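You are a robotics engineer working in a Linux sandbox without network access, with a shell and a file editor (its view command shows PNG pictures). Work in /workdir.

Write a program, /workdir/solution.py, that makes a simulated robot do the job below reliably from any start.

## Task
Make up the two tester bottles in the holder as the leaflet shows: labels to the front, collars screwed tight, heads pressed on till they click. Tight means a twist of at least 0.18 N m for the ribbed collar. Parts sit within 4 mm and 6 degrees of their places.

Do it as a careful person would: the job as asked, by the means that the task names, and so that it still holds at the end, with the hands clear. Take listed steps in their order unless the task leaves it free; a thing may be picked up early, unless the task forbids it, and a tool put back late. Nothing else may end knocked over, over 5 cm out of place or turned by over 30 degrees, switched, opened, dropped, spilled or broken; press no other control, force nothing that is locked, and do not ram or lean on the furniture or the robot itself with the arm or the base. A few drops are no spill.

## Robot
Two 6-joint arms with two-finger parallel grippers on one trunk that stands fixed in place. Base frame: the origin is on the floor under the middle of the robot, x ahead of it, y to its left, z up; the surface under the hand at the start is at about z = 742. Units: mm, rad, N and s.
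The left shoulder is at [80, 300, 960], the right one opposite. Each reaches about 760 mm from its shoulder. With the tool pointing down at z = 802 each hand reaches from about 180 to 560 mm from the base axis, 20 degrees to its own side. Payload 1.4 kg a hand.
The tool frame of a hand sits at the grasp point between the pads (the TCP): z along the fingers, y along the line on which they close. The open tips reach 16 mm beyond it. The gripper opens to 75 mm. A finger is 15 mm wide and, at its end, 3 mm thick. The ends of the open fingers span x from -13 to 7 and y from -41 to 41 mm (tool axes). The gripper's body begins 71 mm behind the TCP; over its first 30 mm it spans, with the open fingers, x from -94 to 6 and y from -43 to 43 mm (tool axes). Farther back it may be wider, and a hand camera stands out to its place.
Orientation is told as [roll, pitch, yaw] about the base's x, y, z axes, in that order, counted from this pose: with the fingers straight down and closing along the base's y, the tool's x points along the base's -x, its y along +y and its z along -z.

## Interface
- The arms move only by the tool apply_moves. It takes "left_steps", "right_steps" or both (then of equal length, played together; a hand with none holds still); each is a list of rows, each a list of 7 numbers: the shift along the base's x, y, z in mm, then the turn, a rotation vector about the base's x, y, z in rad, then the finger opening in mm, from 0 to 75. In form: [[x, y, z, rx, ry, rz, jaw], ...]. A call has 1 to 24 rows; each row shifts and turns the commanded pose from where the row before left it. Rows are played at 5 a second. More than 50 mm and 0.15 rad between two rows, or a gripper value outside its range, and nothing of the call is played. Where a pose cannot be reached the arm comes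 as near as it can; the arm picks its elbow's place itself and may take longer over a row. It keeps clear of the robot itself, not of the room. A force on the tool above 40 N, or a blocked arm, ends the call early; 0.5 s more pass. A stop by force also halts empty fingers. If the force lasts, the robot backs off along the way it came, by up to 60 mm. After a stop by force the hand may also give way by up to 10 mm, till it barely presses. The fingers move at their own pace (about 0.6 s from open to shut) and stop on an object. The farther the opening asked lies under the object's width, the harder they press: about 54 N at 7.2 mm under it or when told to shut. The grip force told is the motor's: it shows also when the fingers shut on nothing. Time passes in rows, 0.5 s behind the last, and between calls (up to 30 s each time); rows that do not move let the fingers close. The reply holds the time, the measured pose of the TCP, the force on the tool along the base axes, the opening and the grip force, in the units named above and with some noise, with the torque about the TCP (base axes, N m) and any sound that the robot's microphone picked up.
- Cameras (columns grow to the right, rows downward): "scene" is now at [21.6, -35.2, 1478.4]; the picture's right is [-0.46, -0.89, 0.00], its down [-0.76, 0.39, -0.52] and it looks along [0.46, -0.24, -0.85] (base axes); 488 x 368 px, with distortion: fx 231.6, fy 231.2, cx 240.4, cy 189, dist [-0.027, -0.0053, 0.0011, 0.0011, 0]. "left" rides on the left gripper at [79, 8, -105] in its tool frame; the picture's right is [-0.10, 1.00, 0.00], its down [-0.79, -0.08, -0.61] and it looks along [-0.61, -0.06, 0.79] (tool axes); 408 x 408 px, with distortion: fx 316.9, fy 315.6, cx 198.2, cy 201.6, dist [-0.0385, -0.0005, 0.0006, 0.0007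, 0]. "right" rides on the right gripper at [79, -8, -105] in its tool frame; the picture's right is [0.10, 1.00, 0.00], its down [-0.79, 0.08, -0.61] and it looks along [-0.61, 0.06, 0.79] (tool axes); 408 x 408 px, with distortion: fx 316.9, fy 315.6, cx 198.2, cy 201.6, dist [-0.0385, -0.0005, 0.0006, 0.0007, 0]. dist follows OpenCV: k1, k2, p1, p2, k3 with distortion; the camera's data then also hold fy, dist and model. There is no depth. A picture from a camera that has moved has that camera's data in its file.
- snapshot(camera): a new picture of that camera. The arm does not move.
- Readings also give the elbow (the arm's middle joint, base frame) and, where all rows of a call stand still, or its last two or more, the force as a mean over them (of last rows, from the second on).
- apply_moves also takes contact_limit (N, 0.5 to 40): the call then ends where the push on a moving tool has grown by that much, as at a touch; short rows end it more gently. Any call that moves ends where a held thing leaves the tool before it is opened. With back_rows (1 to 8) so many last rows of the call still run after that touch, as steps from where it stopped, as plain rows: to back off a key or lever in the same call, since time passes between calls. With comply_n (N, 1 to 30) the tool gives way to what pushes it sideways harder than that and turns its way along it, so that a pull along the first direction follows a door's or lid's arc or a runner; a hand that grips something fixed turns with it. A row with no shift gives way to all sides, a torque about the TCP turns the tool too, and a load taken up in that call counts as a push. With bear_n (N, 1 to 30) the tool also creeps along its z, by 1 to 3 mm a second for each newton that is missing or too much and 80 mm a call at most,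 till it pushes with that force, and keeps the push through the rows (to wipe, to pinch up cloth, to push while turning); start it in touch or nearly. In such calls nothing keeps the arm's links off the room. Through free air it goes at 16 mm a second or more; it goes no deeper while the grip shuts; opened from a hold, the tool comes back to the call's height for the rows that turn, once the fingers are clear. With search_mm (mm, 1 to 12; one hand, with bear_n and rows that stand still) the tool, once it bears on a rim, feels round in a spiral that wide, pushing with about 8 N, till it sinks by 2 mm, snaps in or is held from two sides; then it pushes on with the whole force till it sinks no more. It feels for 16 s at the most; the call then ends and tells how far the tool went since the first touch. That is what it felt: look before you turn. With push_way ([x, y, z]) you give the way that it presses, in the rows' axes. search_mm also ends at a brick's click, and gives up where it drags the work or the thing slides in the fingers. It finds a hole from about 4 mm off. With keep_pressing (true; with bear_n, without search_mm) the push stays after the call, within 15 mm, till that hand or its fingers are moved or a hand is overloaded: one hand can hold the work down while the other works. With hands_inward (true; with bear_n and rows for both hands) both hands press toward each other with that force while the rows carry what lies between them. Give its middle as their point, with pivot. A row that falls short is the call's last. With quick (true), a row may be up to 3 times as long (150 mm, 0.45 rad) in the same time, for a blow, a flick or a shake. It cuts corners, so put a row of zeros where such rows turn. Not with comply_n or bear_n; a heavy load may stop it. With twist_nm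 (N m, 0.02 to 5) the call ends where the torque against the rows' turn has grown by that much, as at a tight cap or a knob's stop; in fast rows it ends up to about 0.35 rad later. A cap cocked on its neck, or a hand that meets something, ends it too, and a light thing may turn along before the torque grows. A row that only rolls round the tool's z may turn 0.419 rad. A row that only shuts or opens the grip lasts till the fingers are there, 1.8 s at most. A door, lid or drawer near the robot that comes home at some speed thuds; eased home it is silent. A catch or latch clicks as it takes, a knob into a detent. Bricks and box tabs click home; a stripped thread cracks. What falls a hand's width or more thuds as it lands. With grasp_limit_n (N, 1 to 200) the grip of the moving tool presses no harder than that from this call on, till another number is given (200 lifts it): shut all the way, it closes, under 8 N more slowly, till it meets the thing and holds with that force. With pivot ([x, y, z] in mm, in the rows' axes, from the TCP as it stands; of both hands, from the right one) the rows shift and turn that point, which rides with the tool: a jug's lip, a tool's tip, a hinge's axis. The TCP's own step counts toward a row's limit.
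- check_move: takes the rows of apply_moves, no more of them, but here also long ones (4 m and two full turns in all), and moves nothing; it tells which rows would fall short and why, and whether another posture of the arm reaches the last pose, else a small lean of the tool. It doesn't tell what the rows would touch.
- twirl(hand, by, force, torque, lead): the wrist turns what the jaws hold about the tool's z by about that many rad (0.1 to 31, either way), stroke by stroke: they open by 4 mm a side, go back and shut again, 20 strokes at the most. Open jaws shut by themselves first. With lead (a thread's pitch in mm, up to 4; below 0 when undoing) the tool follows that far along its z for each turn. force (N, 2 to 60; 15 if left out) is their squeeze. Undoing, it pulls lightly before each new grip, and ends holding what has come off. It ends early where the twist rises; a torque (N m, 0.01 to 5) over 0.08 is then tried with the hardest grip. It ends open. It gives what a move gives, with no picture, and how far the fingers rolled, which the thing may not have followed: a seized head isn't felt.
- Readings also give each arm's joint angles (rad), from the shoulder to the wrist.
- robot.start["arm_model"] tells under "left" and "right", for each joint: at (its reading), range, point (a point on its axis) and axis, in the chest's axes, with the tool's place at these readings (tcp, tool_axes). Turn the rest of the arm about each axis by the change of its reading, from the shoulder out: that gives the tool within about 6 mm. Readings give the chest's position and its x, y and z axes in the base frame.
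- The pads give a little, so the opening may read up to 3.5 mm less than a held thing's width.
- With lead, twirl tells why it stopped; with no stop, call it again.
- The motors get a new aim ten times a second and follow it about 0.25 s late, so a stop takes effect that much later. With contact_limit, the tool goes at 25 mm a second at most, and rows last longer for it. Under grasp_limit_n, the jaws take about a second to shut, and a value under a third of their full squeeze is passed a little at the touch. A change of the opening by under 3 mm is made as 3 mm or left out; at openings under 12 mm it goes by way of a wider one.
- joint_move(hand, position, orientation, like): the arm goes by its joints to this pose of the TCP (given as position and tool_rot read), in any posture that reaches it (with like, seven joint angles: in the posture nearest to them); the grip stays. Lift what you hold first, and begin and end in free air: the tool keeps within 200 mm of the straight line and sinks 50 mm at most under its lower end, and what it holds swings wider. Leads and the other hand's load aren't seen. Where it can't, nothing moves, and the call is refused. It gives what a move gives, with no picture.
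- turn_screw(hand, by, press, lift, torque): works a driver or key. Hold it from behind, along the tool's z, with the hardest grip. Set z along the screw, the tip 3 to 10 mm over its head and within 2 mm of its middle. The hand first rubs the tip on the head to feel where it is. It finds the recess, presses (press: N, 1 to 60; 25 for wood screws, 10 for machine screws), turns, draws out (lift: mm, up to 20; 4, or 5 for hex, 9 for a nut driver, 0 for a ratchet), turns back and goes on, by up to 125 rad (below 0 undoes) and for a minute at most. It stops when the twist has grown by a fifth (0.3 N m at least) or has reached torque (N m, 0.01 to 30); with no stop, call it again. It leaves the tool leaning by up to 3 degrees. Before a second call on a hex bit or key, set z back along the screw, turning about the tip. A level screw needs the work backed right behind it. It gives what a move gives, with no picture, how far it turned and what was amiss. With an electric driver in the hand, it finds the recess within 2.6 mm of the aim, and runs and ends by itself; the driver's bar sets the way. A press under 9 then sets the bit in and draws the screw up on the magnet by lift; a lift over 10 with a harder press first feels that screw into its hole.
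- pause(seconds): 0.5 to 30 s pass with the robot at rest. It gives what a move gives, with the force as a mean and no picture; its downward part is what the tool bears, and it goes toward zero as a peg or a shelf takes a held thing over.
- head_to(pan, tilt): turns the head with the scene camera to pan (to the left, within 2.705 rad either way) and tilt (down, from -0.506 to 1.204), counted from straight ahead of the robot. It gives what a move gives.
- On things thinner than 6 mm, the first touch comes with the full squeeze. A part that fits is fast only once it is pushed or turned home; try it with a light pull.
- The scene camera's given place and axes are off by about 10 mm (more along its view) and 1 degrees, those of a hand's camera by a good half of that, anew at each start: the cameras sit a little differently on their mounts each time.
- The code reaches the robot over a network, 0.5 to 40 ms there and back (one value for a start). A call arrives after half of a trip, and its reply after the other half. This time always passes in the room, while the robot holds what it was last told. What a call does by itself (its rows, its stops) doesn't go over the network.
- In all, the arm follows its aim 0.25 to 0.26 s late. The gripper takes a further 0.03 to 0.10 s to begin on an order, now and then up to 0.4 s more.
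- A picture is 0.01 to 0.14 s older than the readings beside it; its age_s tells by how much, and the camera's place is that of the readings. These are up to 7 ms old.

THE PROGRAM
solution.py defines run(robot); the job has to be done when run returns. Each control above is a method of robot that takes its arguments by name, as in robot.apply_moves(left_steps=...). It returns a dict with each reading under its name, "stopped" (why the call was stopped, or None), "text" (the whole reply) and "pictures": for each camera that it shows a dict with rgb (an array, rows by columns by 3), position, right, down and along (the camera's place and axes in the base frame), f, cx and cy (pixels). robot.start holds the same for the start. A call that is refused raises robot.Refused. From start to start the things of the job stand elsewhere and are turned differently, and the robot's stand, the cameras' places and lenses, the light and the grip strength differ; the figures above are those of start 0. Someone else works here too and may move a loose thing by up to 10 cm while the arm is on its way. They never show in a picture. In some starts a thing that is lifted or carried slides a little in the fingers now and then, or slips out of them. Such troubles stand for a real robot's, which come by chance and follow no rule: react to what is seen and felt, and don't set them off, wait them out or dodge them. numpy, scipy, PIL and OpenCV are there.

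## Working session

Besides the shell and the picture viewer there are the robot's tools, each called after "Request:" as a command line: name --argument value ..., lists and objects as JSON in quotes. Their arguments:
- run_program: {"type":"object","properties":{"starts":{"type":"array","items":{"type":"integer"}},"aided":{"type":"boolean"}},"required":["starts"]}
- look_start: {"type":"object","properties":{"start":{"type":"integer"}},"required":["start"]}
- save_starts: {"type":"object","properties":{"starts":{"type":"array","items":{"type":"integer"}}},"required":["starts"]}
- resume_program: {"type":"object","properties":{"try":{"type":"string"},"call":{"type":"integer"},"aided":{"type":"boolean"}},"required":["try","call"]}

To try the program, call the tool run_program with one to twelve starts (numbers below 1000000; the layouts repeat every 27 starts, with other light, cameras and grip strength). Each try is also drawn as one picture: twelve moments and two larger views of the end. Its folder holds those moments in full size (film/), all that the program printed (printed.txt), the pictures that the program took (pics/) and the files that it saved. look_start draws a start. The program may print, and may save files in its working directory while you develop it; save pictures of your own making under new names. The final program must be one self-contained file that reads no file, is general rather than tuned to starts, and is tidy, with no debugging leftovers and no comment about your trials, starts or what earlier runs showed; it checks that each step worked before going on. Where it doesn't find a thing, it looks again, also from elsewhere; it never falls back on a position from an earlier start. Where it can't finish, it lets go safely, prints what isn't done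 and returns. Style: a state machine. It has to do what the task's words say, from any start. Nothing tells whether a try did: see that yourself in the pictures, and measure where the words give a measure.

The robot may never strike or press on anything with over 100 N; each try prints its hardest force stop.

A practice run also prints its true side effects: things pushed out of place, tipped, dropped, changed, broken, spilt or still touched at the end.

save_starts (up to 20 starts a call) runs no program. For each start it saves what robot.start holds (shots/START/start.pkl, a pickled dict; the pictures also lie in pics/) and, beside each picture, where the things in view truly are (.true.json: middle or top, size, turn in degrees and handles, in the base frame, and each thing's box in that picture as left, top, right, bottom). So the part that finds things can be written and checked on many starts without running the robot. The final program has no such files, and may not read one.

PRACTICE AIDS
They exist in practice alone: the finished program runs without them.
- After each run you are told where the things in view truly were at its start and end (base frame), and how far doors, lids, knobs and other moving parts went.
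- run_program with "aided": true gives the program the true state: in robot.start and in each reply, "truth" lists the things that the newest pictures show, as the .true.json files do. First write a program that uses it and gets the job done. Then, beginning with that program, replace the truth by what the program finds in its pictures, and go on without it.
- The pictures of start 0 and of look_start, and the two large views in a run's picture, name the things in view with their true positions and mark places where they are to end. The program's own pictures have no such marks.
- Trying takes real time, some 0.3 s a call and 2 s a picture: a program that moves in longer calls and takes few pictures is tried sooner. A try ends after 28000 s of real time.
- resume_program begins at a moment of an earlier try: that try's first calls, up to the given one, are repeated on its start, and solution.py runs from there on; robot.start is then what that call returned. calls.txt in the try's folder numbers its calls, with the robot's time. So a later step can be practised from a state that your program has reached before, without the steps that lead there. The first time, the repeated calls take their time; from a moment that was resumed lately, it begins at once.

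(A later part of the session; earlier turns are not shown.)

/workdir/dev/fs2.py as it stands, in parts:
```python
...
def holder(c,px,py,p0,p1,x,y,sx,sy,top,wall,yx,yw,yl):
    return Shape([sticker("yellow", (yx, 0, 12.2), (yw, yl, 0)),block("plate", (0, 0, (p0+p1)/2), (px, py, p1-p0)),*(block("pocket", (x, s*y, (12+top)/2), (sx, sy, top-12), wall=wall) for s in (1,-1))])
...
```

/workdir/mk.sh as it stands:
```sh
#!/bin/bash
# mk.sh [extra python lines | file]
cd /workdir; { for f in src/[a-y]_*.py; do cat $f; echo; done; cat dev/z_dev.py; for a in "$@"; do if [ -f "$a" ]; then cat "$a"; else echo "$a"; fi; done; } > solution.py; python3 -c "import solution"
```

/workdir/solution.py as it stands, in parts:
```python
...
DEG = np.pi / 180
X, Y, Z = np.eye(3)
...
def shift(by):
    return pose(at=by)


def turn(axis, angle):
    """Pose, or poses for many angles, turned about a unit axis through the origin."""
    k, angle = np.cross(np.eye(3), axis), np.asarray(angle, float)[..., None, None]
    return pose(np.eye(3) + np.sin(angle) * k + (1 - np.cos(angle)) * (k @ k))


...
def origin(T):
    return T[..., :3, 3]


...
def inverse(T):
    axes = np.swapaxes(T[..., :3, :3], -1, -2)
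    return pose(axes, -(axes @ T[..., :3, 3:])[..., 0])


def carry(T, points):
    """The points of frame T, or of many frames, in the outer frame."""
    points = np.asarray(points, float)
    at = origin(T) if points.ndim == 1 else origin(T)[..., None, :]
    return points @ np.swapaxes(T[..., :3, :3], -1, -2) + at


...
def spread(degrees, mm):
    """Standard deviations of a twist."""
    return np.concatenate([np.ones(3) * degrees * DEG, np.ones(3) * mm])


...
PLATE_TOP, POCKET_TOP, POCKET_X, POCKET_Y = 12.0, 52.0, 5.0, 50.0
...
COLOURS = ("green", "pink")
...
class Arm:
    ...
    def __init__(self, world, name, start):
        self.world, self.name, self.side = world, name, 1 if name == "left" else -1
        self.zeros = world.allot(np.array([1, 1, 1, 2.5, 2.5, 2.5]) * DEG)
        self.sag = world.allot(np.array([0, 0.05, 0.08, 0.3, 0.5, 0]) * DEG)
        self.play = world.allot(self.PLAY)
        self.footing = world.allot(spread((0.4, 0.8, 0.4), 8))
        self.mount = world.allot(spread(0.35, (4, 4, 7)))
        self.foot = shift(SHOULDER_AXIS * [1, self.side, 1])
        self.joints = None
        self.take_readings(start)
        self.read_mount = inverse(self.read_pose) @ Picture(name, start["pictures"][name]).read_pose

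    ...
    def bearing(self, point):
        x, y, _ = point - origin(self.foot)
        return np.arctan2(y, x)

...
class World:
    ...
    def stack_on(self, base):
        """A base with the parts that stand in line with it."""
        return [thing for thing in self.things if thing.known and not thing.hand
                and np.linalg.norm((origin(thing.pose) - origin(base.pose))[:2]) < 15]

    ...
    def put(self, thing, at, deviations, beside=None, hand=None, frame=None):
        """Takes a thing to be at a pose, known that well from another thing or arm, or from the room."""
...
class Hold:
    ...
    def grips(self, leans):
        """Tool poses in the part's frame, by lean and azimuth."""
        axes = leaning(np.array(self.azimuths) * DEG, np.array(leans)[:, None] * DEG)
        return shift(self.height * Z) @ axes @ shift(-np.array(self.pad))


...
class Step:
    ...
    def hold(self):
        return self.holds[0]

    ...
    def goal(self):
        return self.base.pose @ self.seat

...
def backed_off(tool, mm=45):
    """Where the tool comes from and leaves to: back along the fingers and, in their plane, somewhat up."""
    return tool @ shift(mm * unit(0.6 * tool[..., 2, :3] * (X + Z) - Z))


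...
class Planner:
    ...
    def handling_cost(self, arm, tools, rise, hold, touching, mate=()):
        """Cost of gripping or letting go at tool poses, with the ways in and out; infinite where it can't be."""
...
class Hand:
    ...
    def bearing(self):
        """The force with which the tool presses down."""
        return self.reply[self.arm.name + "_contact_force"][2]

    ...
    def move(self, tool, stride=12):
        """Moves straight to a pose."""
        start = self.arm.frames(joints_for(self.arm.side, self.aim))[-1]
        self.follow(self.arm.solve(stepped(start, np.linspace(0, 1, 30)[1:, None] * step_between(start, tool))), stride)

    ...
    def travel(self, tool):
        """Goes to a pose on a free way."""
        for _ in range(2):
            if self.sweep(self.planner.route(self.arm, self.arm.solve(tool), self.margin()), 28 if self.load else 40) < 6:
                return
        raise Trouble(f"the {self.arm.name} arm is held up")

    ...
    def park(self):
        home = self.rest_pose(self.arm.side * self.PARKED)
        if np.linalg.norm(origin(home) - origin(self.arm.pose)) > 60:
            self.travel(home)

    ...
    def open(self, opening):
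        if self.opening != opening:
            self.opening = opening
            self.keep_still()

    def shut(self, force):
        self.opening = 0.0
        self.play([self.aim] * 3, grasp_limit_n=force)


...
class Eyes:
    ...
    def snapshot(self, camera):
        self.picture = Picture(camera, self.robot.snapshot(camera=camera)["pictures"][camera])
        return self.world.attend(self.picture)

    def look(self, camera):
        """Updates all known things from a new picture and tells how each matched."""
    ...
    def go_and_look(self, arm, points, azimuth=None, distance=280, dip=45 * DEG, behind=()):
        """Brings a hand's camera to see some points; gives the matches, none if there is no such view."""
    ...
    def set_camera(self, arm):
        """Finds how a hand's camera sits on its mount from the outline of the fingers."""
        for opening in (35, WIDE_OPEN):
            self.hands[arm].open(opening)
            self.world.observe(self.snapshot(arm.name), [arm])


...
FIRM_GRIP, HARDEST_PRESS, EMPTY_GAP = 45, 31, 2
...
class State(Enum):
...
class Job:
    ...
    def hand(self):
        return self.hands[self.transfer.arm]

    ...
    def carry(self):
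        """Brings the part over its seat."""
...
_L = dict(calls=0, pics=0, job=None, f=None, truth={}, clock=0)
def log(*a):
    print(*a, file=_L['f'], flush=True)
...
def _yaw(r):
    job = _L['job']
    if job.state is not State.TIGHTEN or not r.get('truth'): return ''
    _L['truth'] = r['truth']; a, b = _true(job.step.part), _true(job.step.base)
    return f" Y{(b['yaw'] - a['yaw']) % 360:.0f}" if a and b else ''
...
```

```bash
cd /workdir && find runs -name log.txt | sort | tail -3; cp solution.py /tmp/sol053.py; ./mk.sh; cmp solution.py /tmp/sol053.py && echo same_as_run_053; cp -r src src_v8
cat > fin.sh <<'E'
#!/bin/bash
cd /workdir; python3 - <<'P'
import glob
open('solution.py','w').write('\n\n\n'.join(open(f).read().strip('\n') for f in sorted(glob.glob('src/[a-y]_*.py')))+'\n')
P
python3 -c "import solution"
E
chmod +x fin.sh
cat > dev/e18.py <<'E'
def EXPERIMENT(job):
    w=job.world
    for h in job.hands.values(): h.opening=h.arm.gap; h.opening=min(h.opening,75); job.eyes.set_camera(h.arm)
    job.eyes.snapshot('scene')
    T={x['name']:x for x in _L['truth']}; a,b=(np.array(T[c+' bottle']['centre']) for c in COLOURS)
    H=shift((a+b)/2-w.bottles[0].shape.middle[2]*Z)@turn(Z,np.arctan2(-(a-b)[0],(a-b)[1]))@shift((-POCKET_X,0,-PLATE_TOP))
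    w.put(w.table,shift(origin(H)*Z),spread(0,(0,0,1))); w.put(w.holder,H,spread((0,0,1),(1,1,.1)),w.table)
    w.put(w.pump_board,H@shift((30,-256,0)),spread((0,0,4),(10,10,.1)),w.table)
    for s in job.steps: w.put(s.part,s.goal,spread((.2,.2,1),(.7,.7,.3)),s.base,frame=s.goal)
    job.eyes.look('scene')
    for i in (6,7):
        step=job.step=job.steps[i]; job.state=State.TIGHTEN
        al=shift(origin(step.goal))@step.hold.grips(range(10,41,10)).reshape(-1,4,4)
        al=al[np.abs(al[:,:3,1]@step.goal[:3,0])<.1]
        C={a:job.planner.handling_cost(a,al,0,step.hold,w.stack_on(step.base)) for a in job.hands}
        arm=min(C,key=lambda a:C[a].min()); hand=job.hands[arm]; g=inverse(step.goal)@al[C[arm].argmin()]
        g=turn(Z,np.arctan(g[0,1]/g[1,1]))@g
        mid=carry(w.holder.pose,80*Z)
        for aside,d in ((0,400),(-.5,280),(.5,280)): job.eyes.go_and_look(arm,mid,arm.bearing(mid)+aside,d,behind=[w.holder,*w.bottles])
        at=lambda d: step.goal@turn(Z,d*DEG)@g
        hand.open(step.hold.opening); hand.travel(backed_off(at(6),80)); job.eyes.look(arm.name); hand.move(backed_off(at(6),30)); job.eyes.look(arm.name); hand.move(at(6)); job.eyes.look(arm.name)
        hand.move(at(6)); Y=lambda:int(_yaw(hand.reply)[2:]); M=lambda:hand.reply[arm.name+'_moment'][2]
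        y0,m0=Y(),M(); hand.shut(FIRM_GRIP); o=[]
        for d in np.arange(6,-10.1,-1):
            hand.move(at(d),8); o.append(f"{M():.2f}@{(Y()-y0+180)%360-180}")
            if M()>.5: break
        print(COLOURS[i-6],'free',m0,'| Nm@deg',' '.join(o))
        hand.open(step.hold.opening); hand.move(at(0)); hand.move(backed_off(at(0),80)); hand.park()
_run=run
def run(robot):
    robot.start['pictures']={c:robot.snapshot(camera=c)['pictures'][c] for c in ('left','right')}
    _run(robot)
E
cat > dev/r9.py <<'E'
import re,glob,sys,numpy as np
for d in sorted(glob.glob('/workdir/runs/0*_start*/log.txt')):
    if d.split('/')[-2][:3] not in sys.argv[1:]: continue
    on=False;S=[]
    for l in list(open(d))+['==']:
        if l.startswith('=='):
            if S: print(d.split('/')[-2][:3],d.split('/')[-2][9:],''.join(S),f' th{th}')
            on='TIGHTEN' in l;S=[];y0=None;th=-720;seen=False;continue
        m=on and re.match(r"   c(\d+) t\d+ (\w) n(\d+) d\[(.*?)\] r\[(.*?)\] j(\d+) (.*?)-> \[(.*?)\] F\[(.*?)\] M\[(.*?)\] g(\S+)/(\S+) .* Y(\d+)",l)
        if on and l.startswith('@@ shift'): S.append('{'+l.split()[2]+'}')
        if not m: continue
        k='s' if 'grasp' in m[7] else 't' if 'twist' in m[7] else 'o' if not np.any(np.array(m[4].split()+m[5].split(),float)) else 'm'
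        y=int(m[13]);dy=0 if y0 is None else (y-y0+180)%360-180;y0=y;th+=dy
        seen|='torque grew' in l
        if not seen: continue
        if k in 'so' and dy<-3: S.append(f'({k}{dy})')
        if k=='t' and 'torque grew' not in l: S.append('!')
        if k=='m': S.append(f"{float(m[5].split()[2]):.0f} ")
E
./mk.sh
```

```text
runs/024_start1/log.txt
runs/024_start2/log.txt
runs/024_start4/log.txt
same_as_run_053
```

Request:
run_program --starts '[223,9118,221,229,230,231,232,233,234,235,236,237]' --aided true

```text
start 223: the program ran to its end; ended at 772 s after 540 calls; force stops 0; side effects: none; picture: runs/054_start223/film.png
truly, at the start (base frame, mm): green bottle middle [517.0, -28.0, 830.0], turned -110.0 degrees; green neck ring middle [439.0, 117.0, 755.0], turned 18.0 degrees; pump middle [421.0, -430.0, 855.0], turned -104.0 degrees; pink bottle middle [552.0, 66.0, 830.0], turned -110.0 degrees; pink neck ring middle [441.0, -22.0, 756.0], turned -74.0 degrees; pump middle [404.0, -498.0, 855.0], turned -104.0 degrees; ribbed collar middle [346.0, -367.0, 760.0], turned -104.0 degrees; pump head middle [322.0, -468.0, 761.0], turned -83.0 degrees; ribbed collar middle [334.0, -417.0, 760.0], turned -104.0 degrees; pump head middle [297.0, -511.0, 761.0], turned -104.0 degrees; pump board middle [366.0, -452.0, 826.0], turned -104.0 degrees; bottle holder middle [398.0, -197.0, 768.0], turned -104.0 degrees; bottle board middle [497.0, 33.0, 746.0], turned -110.0 degrees
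truly, at the end (base frame, mm): green bottle middle [415.0, -150.0, 834.0], turned -104.0 degrees; green neck ring middle [415.0, -149.0, 888.0], turned 18.0 degrees; pump middle [415.0, -149.0, 859.0], turned -68.0 degrees; pink bottle middle [391.0, -246.0, 834.0], turned -104.0 degrees; pink neck ring middle [390.0, -247.0, 888.0], turned -96.0 degrees; pump middle [391.0, -247.0, 859.0], turned -71.0 degrees; ribbed collar middle [415.0, -150.0, 909.0], turned -45.0 degrees; pump head middle [402.0, -146.0, 953.0], turned -104.0 degrees; ribbed collar middle [391.0, -246.0, 909.0], turned -44.0 degrees; pump head middle [379.0, -243.0, 953.0], turned -105.0 degrees; pump board middle [366.0, -452.0, 826.0], turned -104.0 degrees
Both testers are made up.

start 9118: the program ran to its end; ended at 1073 s after 727 calls; force stops 0; side effects: none; picture: runs/054_start9118/film.png
truly, at the start (base frame, mm): green bottle middle [556.0, 198.0, 834.0], turned -176.0 degrees; green neck ring middle [630.0, 236.0, 752.0], turned -33.0 degrees; pump middle [624.0, -190.0, 859.0], turned -84.0 degrees; pink bottle middle [549.0, 349.0, 834.0], turned 33.0 degrees; pink neck ring middle [436.0, 238.0, 760.0], turned 25.0 degrees; pump middle [632.0, -259.0, 859.0], turned -84.0 degrees; ribbed collar middle [532.0, -156.0, 764.0], turned -84.0 degrees; pump head middle [530.0, -259.0, 765.0], turned -84.0 degrees; ribbed collar middle [537.0, -208.0, 764.0], turned -84.0 degrees; pump head middle [543.0, -313.0, 765.0], turned 59.0 degrees; bottle board middle [505.0, 266.0, 750.0], turned -79.0 degrees
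truly, at the end (base frame, mm): green bottle middle [517.0, 68.0, 838.0], turned -82.0 degrees; green neck ring middle [517.0, 69.0, 892.0], turned -32.0 degrees; pump middle [517.0, 68.0, 863.0], turned -6.0 degrees; pink bottle middle [531.0, -31.0, 838.0], turned -82.0 degrees; pink neck ring middle [530.0, -33.0, 892.0], turned -10.0 degrees; pump middle [532.0, -31.0, 863.0], turned -38.0 degrees; ribbed collar middle [531.0, -31.0, 913.0], turned -96.0 degrees; pump head middle [504.0, 66.0, 957.0], turned -81.0 degrees; ribbed collar middle [517.0, 68.0, 913.0], turned -2.0 degrees; pump head middle [519.0, -34.0, 957.0], turned -81.0 degrees; bottle board middle [505.0, 266.0, 750.0], turned -79.0 degrees
pink bottle for the holder: it is not where it was
head for the green bottle: its nozzle points another way than it seemed
head for the green bottle: it is not where it was
Both testers are made up.

start 221: the program ran to its end; ended at 824 s after 557 calls; force stops 0; side effects: none; picture: runs/054_start221/film.png
truly, at the start (base frame, mm): green bottle middle [518.0, 7.0, 826.0], turned -99.0 degrees; green neck ring middle [589.0, 35.0, 744.0], turned 28.0 degrees; pink bottle middle [533.0, 106.0, 826.0], turned -99.0 degrees; pink neck ring middle [405.0, 110.0, 749.0], turned 148.0 degrees; pump middle [453.0, -474.0, 851.0], turned -99.0 degrees; ribbed collar middle [383.0, -349.0, 756.0], turned -99.0 degrees; pump head middle [355.0, -448.0, 757.0], turned -99.0 degrees; ribbed collar middle [376.0, -400.0, 756.0], turned -99.0 degrees; pump head middle [348.0, -497.0, 757.0], turned -99.0 degrees; pump board middle [411.0, -432.0, 822.0], turned -99.0 degrees; bottle holder middle [420.0, -175.0, 764.0], turned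 -99.0 degrees; bottle board middle [486.0, 62.0, 742.0], turned -99.0 degrees
truly, at the end (base frame, mm): green bottle middle [432.0, -127.0, 830.0], turned -100.0 degrees; green neck ring middle [432.0, -126.0, 884.0], turned 5.0 degrees; pump middle [432.0, -126.0, 855.0], turned -61.0 degrees; pink bottle middle [417.0, -225.0, 830.0], turned -99.0 degrees; pink neck ring middle [416.0, -225.0, 884.0], turned 157.0 degrees; pump middle [417.0, -225.0, 855.0], turned -57.0 degrees; ribbed collar middle [432.0, -127.0, 905.0], turned -77.0 degrees; pump head middle [419.0, -124.0, 949.0], turned -100.0 degrees; ribbed collar middle [417.0, -225.0, 905.0], turned -31.0 degrees; pump head middle [404.0, -223.0, 949.0], turned -100.0 degrees; pump board middle [411.0, -432.0, 822.0], turned -99.0 degrees
Both testers are made up.

start 229: the program ran to its end; ended at 790 s after 561 calls; force stops 0; side effects: none; picture: runs/054_start229/film.png
truly, at the start (base frame, mm): green bottle middle [458.0, 222.0, 822.0], turned -84.0 degrees; green neck ring middle [366.0, 328.0, 748.0], turned -39.0 degrees; pump middle [549.0, -179.0, 847.0], turned -80.0 degrees; pink bottle middle [463.0, 307.0, 822.0], turned -81.0 degrees; pink neck ring middle [388.0, 254.0, 748.0], turned -21.0 degrees; pump middle [562.0, -248.0, 847.0], turned -80.0 degrees; ribbed collar middle [455.0, -152.0, 752.0], turned -80.0 degrees; pump head middle [460.0, -255.0, 753.0], turned -80.0 degrees; ribbed collar middle [464.0, -204.0, 752.0], turned -80.0 degrees; pump head middle [469.0, -304.0, 753.0], turned -80.0 degrees; bottle holder middle [433.0, 24.0, 760.0], turned -80.0 degrees; bottle board middle [413.0, 268.0, 738.0], turned -84.0 degrees; pump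 board middle [508.0, -222.0, 818.0], turned -80.0 degrees
truly, at the end (base frame, mm): green bottle middle [429.0, 73.0, 826.0], turned -80.0 degrees; green neck ring middle [428.0, 73.0, 880.0], turned -65.0 degrees; pump middle [430.0, 73.0, 851.0], turned -28.0 degrees; pink bottle middle [447.0, -25.0, 826.0], turned -80.0 degrees; pink neck ring middle [446.0, -25.0, 880.0], turned -79.0 degrees; pump middle [447.0, -25.0, 851.0], turned -54.0 degrees; ribbed collar middle [429.0, 73.0, 901.0], turned -119.0 degrees; pump head middle [417.0, 71.0, 945.0], turned -80.0 degrees; ribbed collar middle [447.0, -25.0, 901.0], turned -82.0 degrees; pump head middle [434.0, -28.0, 945.0], turned -80.0 degrees; bottle board middle [413.0, 268.0, 738.0], turned -84.0 degrees; orange towel middle [585.0, 513.0, 761.0], its own corners [[652.0, 405.0, 736.0], [540.0, 514.0, 738.0], [619.0, 560.0, 772.0], [633.0, 443.0, 777.0]], 17% lying open
collar for the green bottle: it is not where it was
Both testers are made up.

start 230: the program ran to its end; ended at 764 s after 533 calls; force stops 0; side effects: none; picture: runs/054_start230/film.png
truly, at the start (base frame, mm): green bottle middle [478.0, 265.0, 821.0], turned -74.0 degrees; green neck ring middle [363.0, 369.0, 747.0], turned -101.0 degrees; pump middle [544.0, -149.0, 846.0], turned -81.0 degrees; pink bottle middle [471.0, 356.0, 821.0], turned -169.0 degrees; pink neck ring middle [421.0, 252.0, 747.0], turned 137.0 degrees; pump middle [554.0, -219.0, 846.0], turned -81.0 degrees; ribbed collar middle [450.0, -120.0, 751.0], turned -81.0 degrees; pump head middle [474.0, -211.0, 752.0], turned -85.0 degrees; ribbed collar middle [458.0, -171.0, 751.0], turned -81.0 degrees; pump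 head middle [460.0, -272.0, 752.0], turned -81.0 degrees; bottle board middle [426.0, 302.0, 737.0], turned -74.0 degrees; orange towel middle [600.0, 542.0, 760.0], its own corners [[664.0, 431.0, 735.0], [555.0, 544.0, 737.0], [635.0, 587.0, 771.0], [646.0, 470.0, 776.0]], 17% lying open; pump board middle [501.0, -191.0, 817.0], turned -81.0 degrees
truly, at the end (base frame, mm): green bottle middle [431.0, 106.0, 825.0], turned -82.0 degrees; green neck ring middle [431.0, 105.0, 879.0], turned -150.0 degrees; pump middle [431.0, 106.0, 850.0], turned -64.0 degrees; pink bottle middle [446.0, 7.0, 825.0], turned -82.0 degrees; pink neck ring middle [445.0, 7.0, 879.0], turned 170.0 degrees; pump middle [446.0, 7.0, 850.0], turned -34.0 degrees; ribbed collar middle [446.0, 7.0, 900.0], turned -63.0 degrees; pump head middle [418.0, 105.0, 944.0], turned -83.0 degrees; ribbed collar middle [431.0, 106.0, 900.0], turned -60.0 degrees; pump head middle [433.0, 5.0, 944.0], turned -81.0 degrees; bottle board middle [426.0, 302.0, 737.0], turned -74.0 degrees; orange towel middle [600.0, 542.0, 760.0], its own corners [[664.0, 431.0, 735.0], [555.0, 544.0, 737.0], [635.0, 587.0, 771.0], [646.0, 470.0, 776.0]], 17% lying open
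Both testers are made up.

start 231: the program ran to its end; ended at 864 s after 628 calls; force stops 0; side effects: none; picture: runs/054_start231/film.png
truly, at the start (base frame, mm): green bottle middle [589.0, 53.0, 827.0], turned -103.0 degrees; green neck ring middle [466.0, 172.0, 745.0], turned 56.0 degrees; pump middle [555.0, -351.0, 852.0], turned -96.0 degrees; pink bottle middle [598.0, 170.0, 827.0], turned -151.0 degrees; pink neck ring middle [504.0, 112.0, 753.0], turned -24.0 degrees; ribbed collar middle [461.0, -274.0, 757.0], turned -168.0 degrees; pump head middle [449.0, -400.0, 758.0], turned -96.0 degrees; ribbed collar middle [467.0, -351.0, 757.0], turned -96.0 degrees; pump head middle [444.0, -449.0, 758.0], turned -96.0 degrees; pump board middle [504.0, -381.0, 823.0], turned -96.0 degrees; bottle holder middle [499.0, -124.0, 765.0], turned -96.0 degrees; bottle board middle [561.0, 110.0, 743.0], turned -103.0 degrees
truly, at the end (base frame, mm): green bottle middle [509.0, -75.0, 831.0], turned -96.0 degrees; green neck ring middle [508.0, -75.0, 885.0], turned 19.0 degrees; pump middle [510.0, -75.0, 856.0], turned -55.0 degrees; pink bottle middle [499.0, -174.0, 831.0], turned -96.0 degrees; pink neck ring middle [498.0, -174.0, 885.0], turned -54.0 degrees; pump middle [499.0, -174.0, 856.0], turned -65.0 degrees; ribbed collar middle [509.0, -75.0, 906.0], turned 154.0 degrees; pump head middle [497.0, -74.0, 950.0], turned -96.0 degrees; ribbed collar middle [499.0, -174.0, 906.0], turned -38.0 degrees; pump head middle [486.0, -173.0, 950.0], turned -96.0 degrees; pump board middle [504.0, -381.0, 823.0], turned -96.0 degrees
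pink bottle for the holder: it has turned in the fingers
Both testers are made up.

start 232: the program ran to its end; ended at 776 s after 542 calls; force stops 0; side effects: none; picture: runs/054_start232/film.png
truly, at the start (base frame, mm): green bottle middle [505.0, 45.0, 822.0], turned -7.0 degrees; green neck ring middle [418.0, 203.0, 745.0], turned 56.0 degrees; pump middle [448.0, -348.0, 847.0], turned -101.0 degrees; pink bottle middle [542.0, 158.0, 822.0], turned -101.0 degrees; pink neck ring middle [446.0, 86.0, 748.0], turned -101.0 degrees; pump middle [435.0, -417.0, 847.0], turned -101.0 degrees; ribbed collar middle [371.0, -289.0, 752.0], turned -101.0 degrees; pump head middle [338.0, -386.0, 753.0], turned -101.0 degrees; ribbed collar middle [360.0, -340.0, 752.0], turned -101.0 degrees; pump head middle [328.0, -435.0, 753.0], turned -101.0 degrees; pump board middle [394.0, -373.0, 818.0], turned -101.0 degrees; bottle holder middle [415.0, -117.0, 760.0], turned -101.0 degrees; bottle board middle [493.0, 117.0, 738.0], turned -101.0 degrees
truly, at the end (base frame, mm): green bottle middle [430.0, -69.0, 826.0], turned -101.0 degrees; green neck ring middle [429.0, -69.0, 880.0], turned -7.0 degrees; pump middle [430.0, -69.0, 851.0], turned -49.0 degrees; pink bottle middle [410.0, -167.0, 826.0], turned -102.0 degrees; pink neck ring middle [409.0, -166.0, 880.0], turned -112.0 degrees; pump middle [411.0, -167.0, 851.0], turned -60.0 degrees; ribbed collar middle [410.0, -167.0, 901.0], turned -90.0 degrees; pump head middle [418.0, -66.0, 945.0], turned -102.0 degrees; ribbed collar middle [430.0, -69.0, 901.0], turned -10.0 degrees; pump head middle [398.0, -164.0, 945.0], turned -102.0 degrees; pump board middle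 [394.0, -373.0, 818.0], turned -101.0 degrees; teal t-shirt middle [569.0, -621.0, 762.0], its own corners (two of the hem, then the upper outer ends) [[627.0, -652.0, 736.0], [616.0, -560.0, 736.0], [592.0, -528.0, 735.0], [596.0, -711.0, 735.0]], the middle of its top edge [475.0, -581.0, 736.0], 20% lying open
Both testers are made up.

start 233: the program ran to its end; ended at 787 s after 536 calls; force stops 0; side effects: none; picture: runs/054_start233/film.png
truly, at the start (base frame, mm): green bottle middle [543.0, 86.0, 833.0], turned -80.0 degrees; pump middle [540.0, -307.0, 858.0], turned -88.0 degrees; pink bottle middle [531.0, 209.0, 833.0], turned -90.0 degrees; pink neck ring middle [396.0, 133.0, 755.0], turned 170.0 degrees; pump middle [542.0, -377.0, 858.0], turned -88.0 degrees; ribbed collar middle [450.0, -267.0, 763.0], turned -88.0 degrees; pump head middle [441.0, -370.0, 764.0], turned -88.0 degrees; ribbed collar middle [452.0, -319.0, 763.0], turned -88.0 degrees; pump head middle [443.0, -420.0, 764.0], turned -88.0 degrees; bottle board middle [492.0, 159.0, 749.0], turned -90.0 degrees; pump board middle [493.0, -344.0, 829.0], turned -88.0 degrees
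truly, at the end (base frame, mm): green bottle middle [468.0, -37.0, 837.0], turned -90.0 degrees; green neck ring middle [468.0, -37.0, 891.0], turned -160.0 degrees; pump middle [468.0, -37.0, 862.0], turned -47.0 degrees; pink bottle middle [468.0, -137.0, 837.0], turned -90.0 degrees; pink neck ring middle [467.0, -136.0, 891.0], turned 156.0 degrees; pump middle [469.0, -137.0, 862.0], turned -66.0 degrees; ribbed collar middle [468.0, -37.0, 912.0], turned -39.0 degrees; pump head middle [455.0, -37.0, 956.0], turned -89.0 degrees; ribbed collar middle [468.0, -137.0, 912.0], turned -31.0 degrees; pump head middle [456.0, -137.0, 956.0], turned -90.0 degrees; pump board middle [493.0, -344.0, 829.0], turned -88.0 degrees
Both testers are made up.

start 234: the program ran to its end; ended at 746 s after 548 calls; force stops 0; side effects: none; picture: runs/054_start234/film.png
truly, at the start (base frame, mm): green bottle middle [599.0, 212.0, 824.0], turned -95.0 degrees; green neck ring middle [530.0, 351.0, 750.0], turned 97.0 degrees; pump middle [587.0, -204.0, 849.0], turned -93.0 degrees; pink bottle middle [607.0, 312.0, 824.0], turned -95.0 degrees; pink neck ring middle [534.0, 198.0, 750.0], turned 57.0 degrees; pump middle [583.0, -274.0, 849.0], turned -93.0 degrees; ribbed collar middle [487.0, -122.0, 752.0], turned -7.0 degrees; pump head middle [483.0, -257.0, 755.0], turned -93.0 degrees; ribbed collar middle [480.0, -189.0, 754.0], turned -179.0 degrees; pump head middle [480.0, -307.0, 755.0], turned -93.0 degrees
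truly, at the end (base frame, mm): green bottle middle [528.0, 70.0, 828.0], turned -93.0 degrees; green neck ring middle [527.0, 71.0, 882.0], turned 51.0 degrees; pump middle [528.0, 70.0, 853.0], turned -66.0 degrees; pink bottle middle [523.0, -30.0, 828.0], turned -93.0 degrees; pink neck ring middle [522.0, -30.0, 882.0], turned 18.0 degrees; pump middle [523.0, -31.0, 853.0], turned -69.0 degrees; ribbed collar middle [523.0, -30.0, 903.0], turned -53.0 degrees; pump head middle [516.0, 71.0, 948.0], turned -94.0 degrees; ribbed collar middle [528.0, 70.0, 903.0], turned 176.0 degrees; pump head middle [510.0, -30.0, 947.0], turned -93.0 degrees
Both testers are made up.

start 235: the program ran to its end; ended at 1385 s after 713 calls; force stops 0; side effects: none; picture: runs/054_start235/film.png
truly, at the start (base frame, mm): green bottle middle [556.0, 198.0, 829.0], turned -176.0 degrees; green neck ring middle [630.0, 236.0, 747.0], turned -33.0 degrees; pump middle [624.0, -189.0, 853.0], turned -84.0 degrees; pink bottle middle [549.0, 349.0, 829.0], turned 33.0 degrees; pink neck ring middle [436.0, 238.0, 755.0], turned 25.0 degrees; pump middle [632.0, -259.0, 853.0], turned -84.0 degrees; ribbed collar middle [532.0, -156.0, 759.0], turned -84.0 degrees; pump head middle [530.0, -259.0, 760.0], turned -84.0 degrees; ribbed collar middle [538.0, -208.0, 759.0], turned -84.0 degrees; pump head middle [543.0, -313.0, 760.0], turned 59.0 degrees; bottle board middle [505.0, 266.0, 745.0], turned -79.0 degrees
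truly, at the end (base frame, mm): green bottle middle [517.0, 68.0, 833.0], turned -83.0 degrees; green neck ring middle [516.0, 68.0, 887.0], turned -53.0 degrees; pink bottle middle [531.0, -31.0, 833.0], turned -83.0 degrees; pink neck ring middle [531.0, -30.0, 887.0], turned 1.0 degrees; pump middle [532.0, -31.0, 857.0], turned -58.0 degrees; ribbed collar middle [531.0, -31.0, 908.0], turned -108.0 degrees; pump head middle [375.0, 126.0, 749.0], turned -29.0 degrees; ribbed collar middle [517.0, 68.0, 908.0], turned -129.0 degrees; pump head middle [504.0, 67.0, 952.0], turned -80.0 degrees
head for the green bottle: its nozzle points another way than it seemed
head for the green bottle: its nozzle points another way than it seemed
head for the green bottle: the right arm stopped in row 24 (right hand): the held thing left the tool; the commanded pose is now the measured one
head for the pink bottle: it can't be got at
head for the pink bottle: it can't be got at
head for the pink bottle: it can't be got at
head for the pink bottle: it can't be got at
head for the pink bottle: it can't be got at
head for the pink bottle: it can't be got at
head for the pink bottle: it can't be got at
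head for the pink bottle: it can't be got at
head for the pink bottle: it can't be got at
Not done: head for the pink bottle

start 236: the program ran to its end; ended at 808 s after 550 calls; force stops 0; side effects: none; picture: runs/054_start236/film.png
truly, at the start (base frame, mm): green bottle middle [544.0, 141.0, 836.0], turned -131.0 degrees; green neck ring middle [455.0, 270.0, 762.0], turned -120.0 degrees; pump middle [477.0, -270.0, 860.0], turned -100.0 degrees; pink bottle middle [575.0, 247.0, 836.0], turned -159.0 degrees; pink neck ring middle [429.0, 165.0, 762.0], turned -174.0 degrees; pump middle [465.0, -339.0, 860.0], turned -100.0 degrees; ribbed collar middle [398.0, -212.0, 766.0], turned -100.0 degrees; pump head middle [367.0, -310.0, 767.0], turned -100.0 degrees; ribbed collar middle [389.0, -263.0, 766.0], turned -100.0 degrees; pump head middle [358.0, -360.0, 767.0], turned -100.0 degrees; bottle board middle [513.0, 209.0, 752.0], turned -97.0 degrees; pump board middle [424.0, -296.0, 832.0], turned -100.0 degrees
truly, at the end (base frame, mm): green bottle middle [453.0, 9.0, 840.0], turned -100.0 degrees; green neck ring middle [452.0, 8.0, 894.0], turned -172.0 degrees; pump middle [453.0, 9.0, 864.0], turned -68.0 degrees; pink bottle middle [436.0, -90.0, 840.0], turned -101.0 degrees; pink neck ring middle [435.0, -90.0, 894.0], turned 146.0 degrees; pump middle [436.0, -90.0, 864.0], turned -47.0 degrees; ribbed collar middle [436.0, -90.0, 915.0], turned -68.0 degrees; pump head middle [440.0, 11.0, 959.0], turned -101.0 degrees; ribbed collar middle [453.0, 9.0, 915.0], turned -140.0 degrees; pump head middle [423.0, -88.0, 959.0], turned -100.0 degrees; pump board middle [424.0, -296.0, 832.0], turned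 -100.0 degrees; teal t-shirt middle [603.0, -541.0, 775.0], its own corners (two of the hem, then the upper outer ends) [[662.0, -570.0, 749.0], [649.0, -479.0, 749.0], [624.0, -447.0, 749.0], [631.0, -630.0, 749.0]], the middle of its top edge [509.0, -503.0, 749.0], 20% lying open
Both testers are made up.

start 237: the program ran to its end; ended at 821 s after 592 calls; force stops 0; side effects: none; picture: runs/054_start237/film.png
truly, at the start (base frame, mm): green bottle middle [493.0, 298.0, 821.0], turned -87.0 degrees; green neck ring middle [423.0, 402.0, 747.0], turned -33.0 degrees; pump middle [522.0, -116.0, 846.0], turned -87.0 degrees; pink bottle middle [493.0, 437.0, 821.0], turned -120.0 degrees; pink neck ring middle [419.0, 274.0, 747.0], turned 61.0 degrees; pump middle [526.0, -186.0, 846.0], turned -87.0 degrees; ribbed collar middle [432.0, -78.0, 751.0], turned -87.0 degrees; pump head middle [424.0, -180.0, 752.0], turned -87.0 degrees; ribbed collar middle [435.0, -130.0, 751.0], turned -87.0 degrees; pump head middle [427.0, -230.0, 752.0], turned -87.0 degrees; bottle holder middle [433.0, 99.0, 759.0], turned -87.0 degrees; bottle board middle [451.0, 346.0, 737.0], turned -87.0 degrees; pump board middle [476.0, -154.0, 817.0], turned -87.0 degrees
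truly, at the end (base frame, mm): green bottle middle [435.0, 149.0, 825.0], turned -87.0 degrees; green neck ring middle [435.0, 148.0, 879.0], turned -60.0 degrees; pump middle [436.0, 149.0, 850.0], turned -43.0 degrees; pink bottle middle [440.0, 49.0, 825.0], turned -88.0 degrees; pink neck ring middle [439.0, 48.0, 879.0], turned 22.0 degrees; pump middle [441.0, 49.0, 850.0], turned -55.0 degrees; ribbed collar middle [440.0, 49.0, 900.0], turned -117.0 degrees; pump head middle [428.0, 49.0, 944.0], turned -88.0 degrees; ribbed collar middle [435.0, 149.0, 900.0], turned -65.0 degrees; pump head middle [423.0, 149.0, 944.0], turned -88.0 degrees; bottle board middle [451.0, 346.0, 737.0], turned -87.0 degrees
collar for the pink bottle: it is not where it was
Both testers are made up.
```

```bash
cd /workdir; python3 dev/r9.py 054 | cut -c1-240; grep -n "^==\|^!!\|find\|hints" runs/054_start235/log.txt | sed -n '/step8/,$p' | cut -c1-170 | head -80
```

```text
054 221 91 3 31 14 13 13 13 13 13 13 13 14 13 {0.5}0   th43
054 221 94 (s-8)2 2 {0.2}0   th13
054 223 87 17 2 1 {0.5}-0   th15
054 223 85 (s-6)2 4 6 7 7 8 {0.8}7 {2.7}8 {0.6}-0   th17
054 229 77 6 1 1 (s-5){1.0}1 (s-4){0.2}-0   th16
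054 229 78 2 3 {0.5}-0   th18
054 230 90 (s-4)1 3 {0.4}-0   th11
054 230 (o-18)81 17 (s-7)8 (s-6)(o-18)4 20 (s-4)9 7 8 {0.2}-0   th18
054 231 (o-27)40 31 2 4 {0.4}-0   th15
054 231 76 4 1 2 {0.3}-0   th20
054 232 78 (s-5)6 2 1 (s-11){2.3}5 {0.4}-0   th13
054 232 80 9 6 1 1 {0.7}-0   th25
054 233 (o-26)80 (o-7)22 (s-14)(o-6)22 (s-9)18 2 1 {0.2}-0   th19
054 233 77 (s-4)2 8 3 3 {0.6}-0   th20
054 234 82 2 2 {0.6}0   th18
054 234 77 3 2 {1.8}1 {1.1}2 {0.4}-0   th19
054 235 83 4 2 {0.4}-0   th20
054 235 (o-8)45 5 2 4 10 7 7 {0.8}-0   th28
054 236 90 (s-5)3 1 {0.4}-0   th16
054 236 (o-20)79 (o-19)25 14 4 7 (s-8)4 (s-10)8 (s-11)13 (s-16)14 (s-9)(o-10)9 12 (s-7){0.5}-0   th10
054 237 82 2 (s-20)(o-20)16 22 5 2 {0.4}-0   th16
054 237 77 6 1 2 {0.4}-0   th19
054 9118 81 (s-6)(o-32)3 32 (s-7)8 (s-9)11 2 1 (s-4){0.3}-0   th14
054 9118 (o-27)86 23 (s-5)14 2 2 (s-4)(o-23){4.6}0 24 2 2 {1.3}5 {0.8}-0   th28
598:== PICK step8 head call478 cpu92
603:  find he1 False [ 532.4 -308.8  750.2] h123 t0 ([543.0, -313.0, 760.0], 59.0, 0)
611:== CHOOSE step8 head call488 cpu96
613:== CARRY step8 head call489 cpu97
620:== PRESS step8 head call494 cpu98
623:!! Trouble its nozzle points another way than it seemed
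624:== RECOVER step8 head call496 cpu100
632:== CHOOSE step8 head call502 cpu100
634:== CARRY step8 head call503 cpu100
635:== SET_ASIDE step8 head call503 cpu100
653:== CHOOSE step8 head call516 cpu103
655:== LOCATE step8 head call517 cpu104
659:  hints [373.6 125.7 752.5] ([375.0, 126.0, 749.0], -29.0, 72)
666:  find he0 True [383.1 140.1 752.1] h25 t74 ([375.0, 126.0, 749.0], -29.0, 72)
667:== PICK step8 head call526 cpu120
672:!! Trouble its nozzle points another way than it seemed
673:== RECOVER step8 head call529 cpu129
677:== CHOOSE step8 head call532 cpu129
679:== PICK step8 head call533 cpu130
690:== CHOOSE step8 head call542 cpu139
692:== SET_ASIDE step8 head call543 cpu139
694:!! Trouble the right arm stopped in row 24 (right hand): the held thing left the tool; the commanded pose is now the meas
695:== RECOVER step8 head call544 cpu139
699:== CHOOSE step8 head call547 cpu140
701:== LOCATE step8 head call548 cpu140
706:  hints [416.8 -62.3 752.8] ([413.0, -64.0, 750.0], -12.0, 93)
713:  find he1 True [400.1 -54.7 756.4] h-177 t93 ([413.0, -64.0, 750.0], -12.0, 93)
714:== PICK step8 head call557 cpu159
725:== CHOOSE step8 head call566 cpu181
727:== HAND_OVER step8 head call567 cpu181
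751:== CHOOSE step8 head call587 cpu195
753:== CARRY step8 head call588 cpu195
763:== PRESS step8 head call595 cpu196
784:== RELEASE step8 head call609 cpu199
787:== CHECK step8 head call611 cpu199
790:== CHOOSE step8 head call613 cpu200
792:== PICK step9 head call614 cpu200
793:== RAKE step9 head call614 cpu233
794:!! Trouble it can't be got at
795:== RECOVER step9 head call614 cpu238
802:== CHOOSE step9 head call618 cpu238
804:== LOCATE step9 head call619 cpu238
808:  hints [373.9 126.2 752.5] ([375.0, 126.0, 749.0], -29.0, 72)
815:  find he0 True [383.1 139.8 752. ] h25 t74 ([375.0, 126.0, 749.0], -29.0, 72)
816:== PICK step9 head call628 cpu256
817:== RAKE step9 head call628 cpu290
818:!! Trouble it can't be got at
819:== RECOVER step9 head call628 cpu295
823:== CHOOSE step9 head call631 cpu295
825:== LOCATE step9 head call632 cpu295
829:  hints [376.3 126.7 752.3] ([375.0, 126.0, 749.0], -29.0, 72)
836:  find he0 True [383.  139.7 752. ] h25 t74 ([375.0, 126.0, 749.0], -29.0, 72)
837:== PICK step9 head call640 cpu313
838:== RAKE step9 head call640 cpu345
839:!! Trouble it can't be got at
840:== RECOVER step9 head call640 cpu350
844:== CHOOSE step9 head call643 cpu350
846:== LOCATE step9 head call644 cpu350
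849:  hints [373.9 126.5 752.4] ([375.0, 126.0, 749.0], -29.0, 72)
856:  find he0 True [383.  140.2 752. ] h25 t76 ([375.0, 126.0, 749.0], -29.0, 72)
857:== PICK step9 head call652 cpu366
858:== RAKE step9 head call652 cpu400
859:!! Trouble it can't be got at
860:== RECOVER step9 head call652 cpu405
864:== CHOOSE step9 head call655 cpu405
866:== LOCATE step9 head call656 cpu405
869:  hints [375.1 126.4 752.3] ([375.0, 126.0, 749.0], -29.0, 72)
876:  find he0 True [383.  140.  751.6] h26 t76 ([375.0, 126.0, 749.0], -29.0, 72)
877:== PICK step9 head call664 cpu422
878:== RAKE step9 head call664 cpu455
879:!! Trouble it can't be got at
880:== RECOVER step9 head call664 cpu459
885:== CHOOSE step9 head call667 cpu459
887:== LOCATE step9 head call668 cpu459
890:  hints [378.4 125.8 754.2] ([375.0, 126.0, 749.0], -29.0, 72)
897:  find he0 True [382.7 140.  751.6] h25 t74 ([375.0, 126.0, 749.0], -29.0, 72)
898:== PICK step9 head call676 cpu476
899:== RAKE step9 head call676 cpu508
900:!! Trouble it can't be got at
901:== RECOVER step9 head call676 cpu512
```

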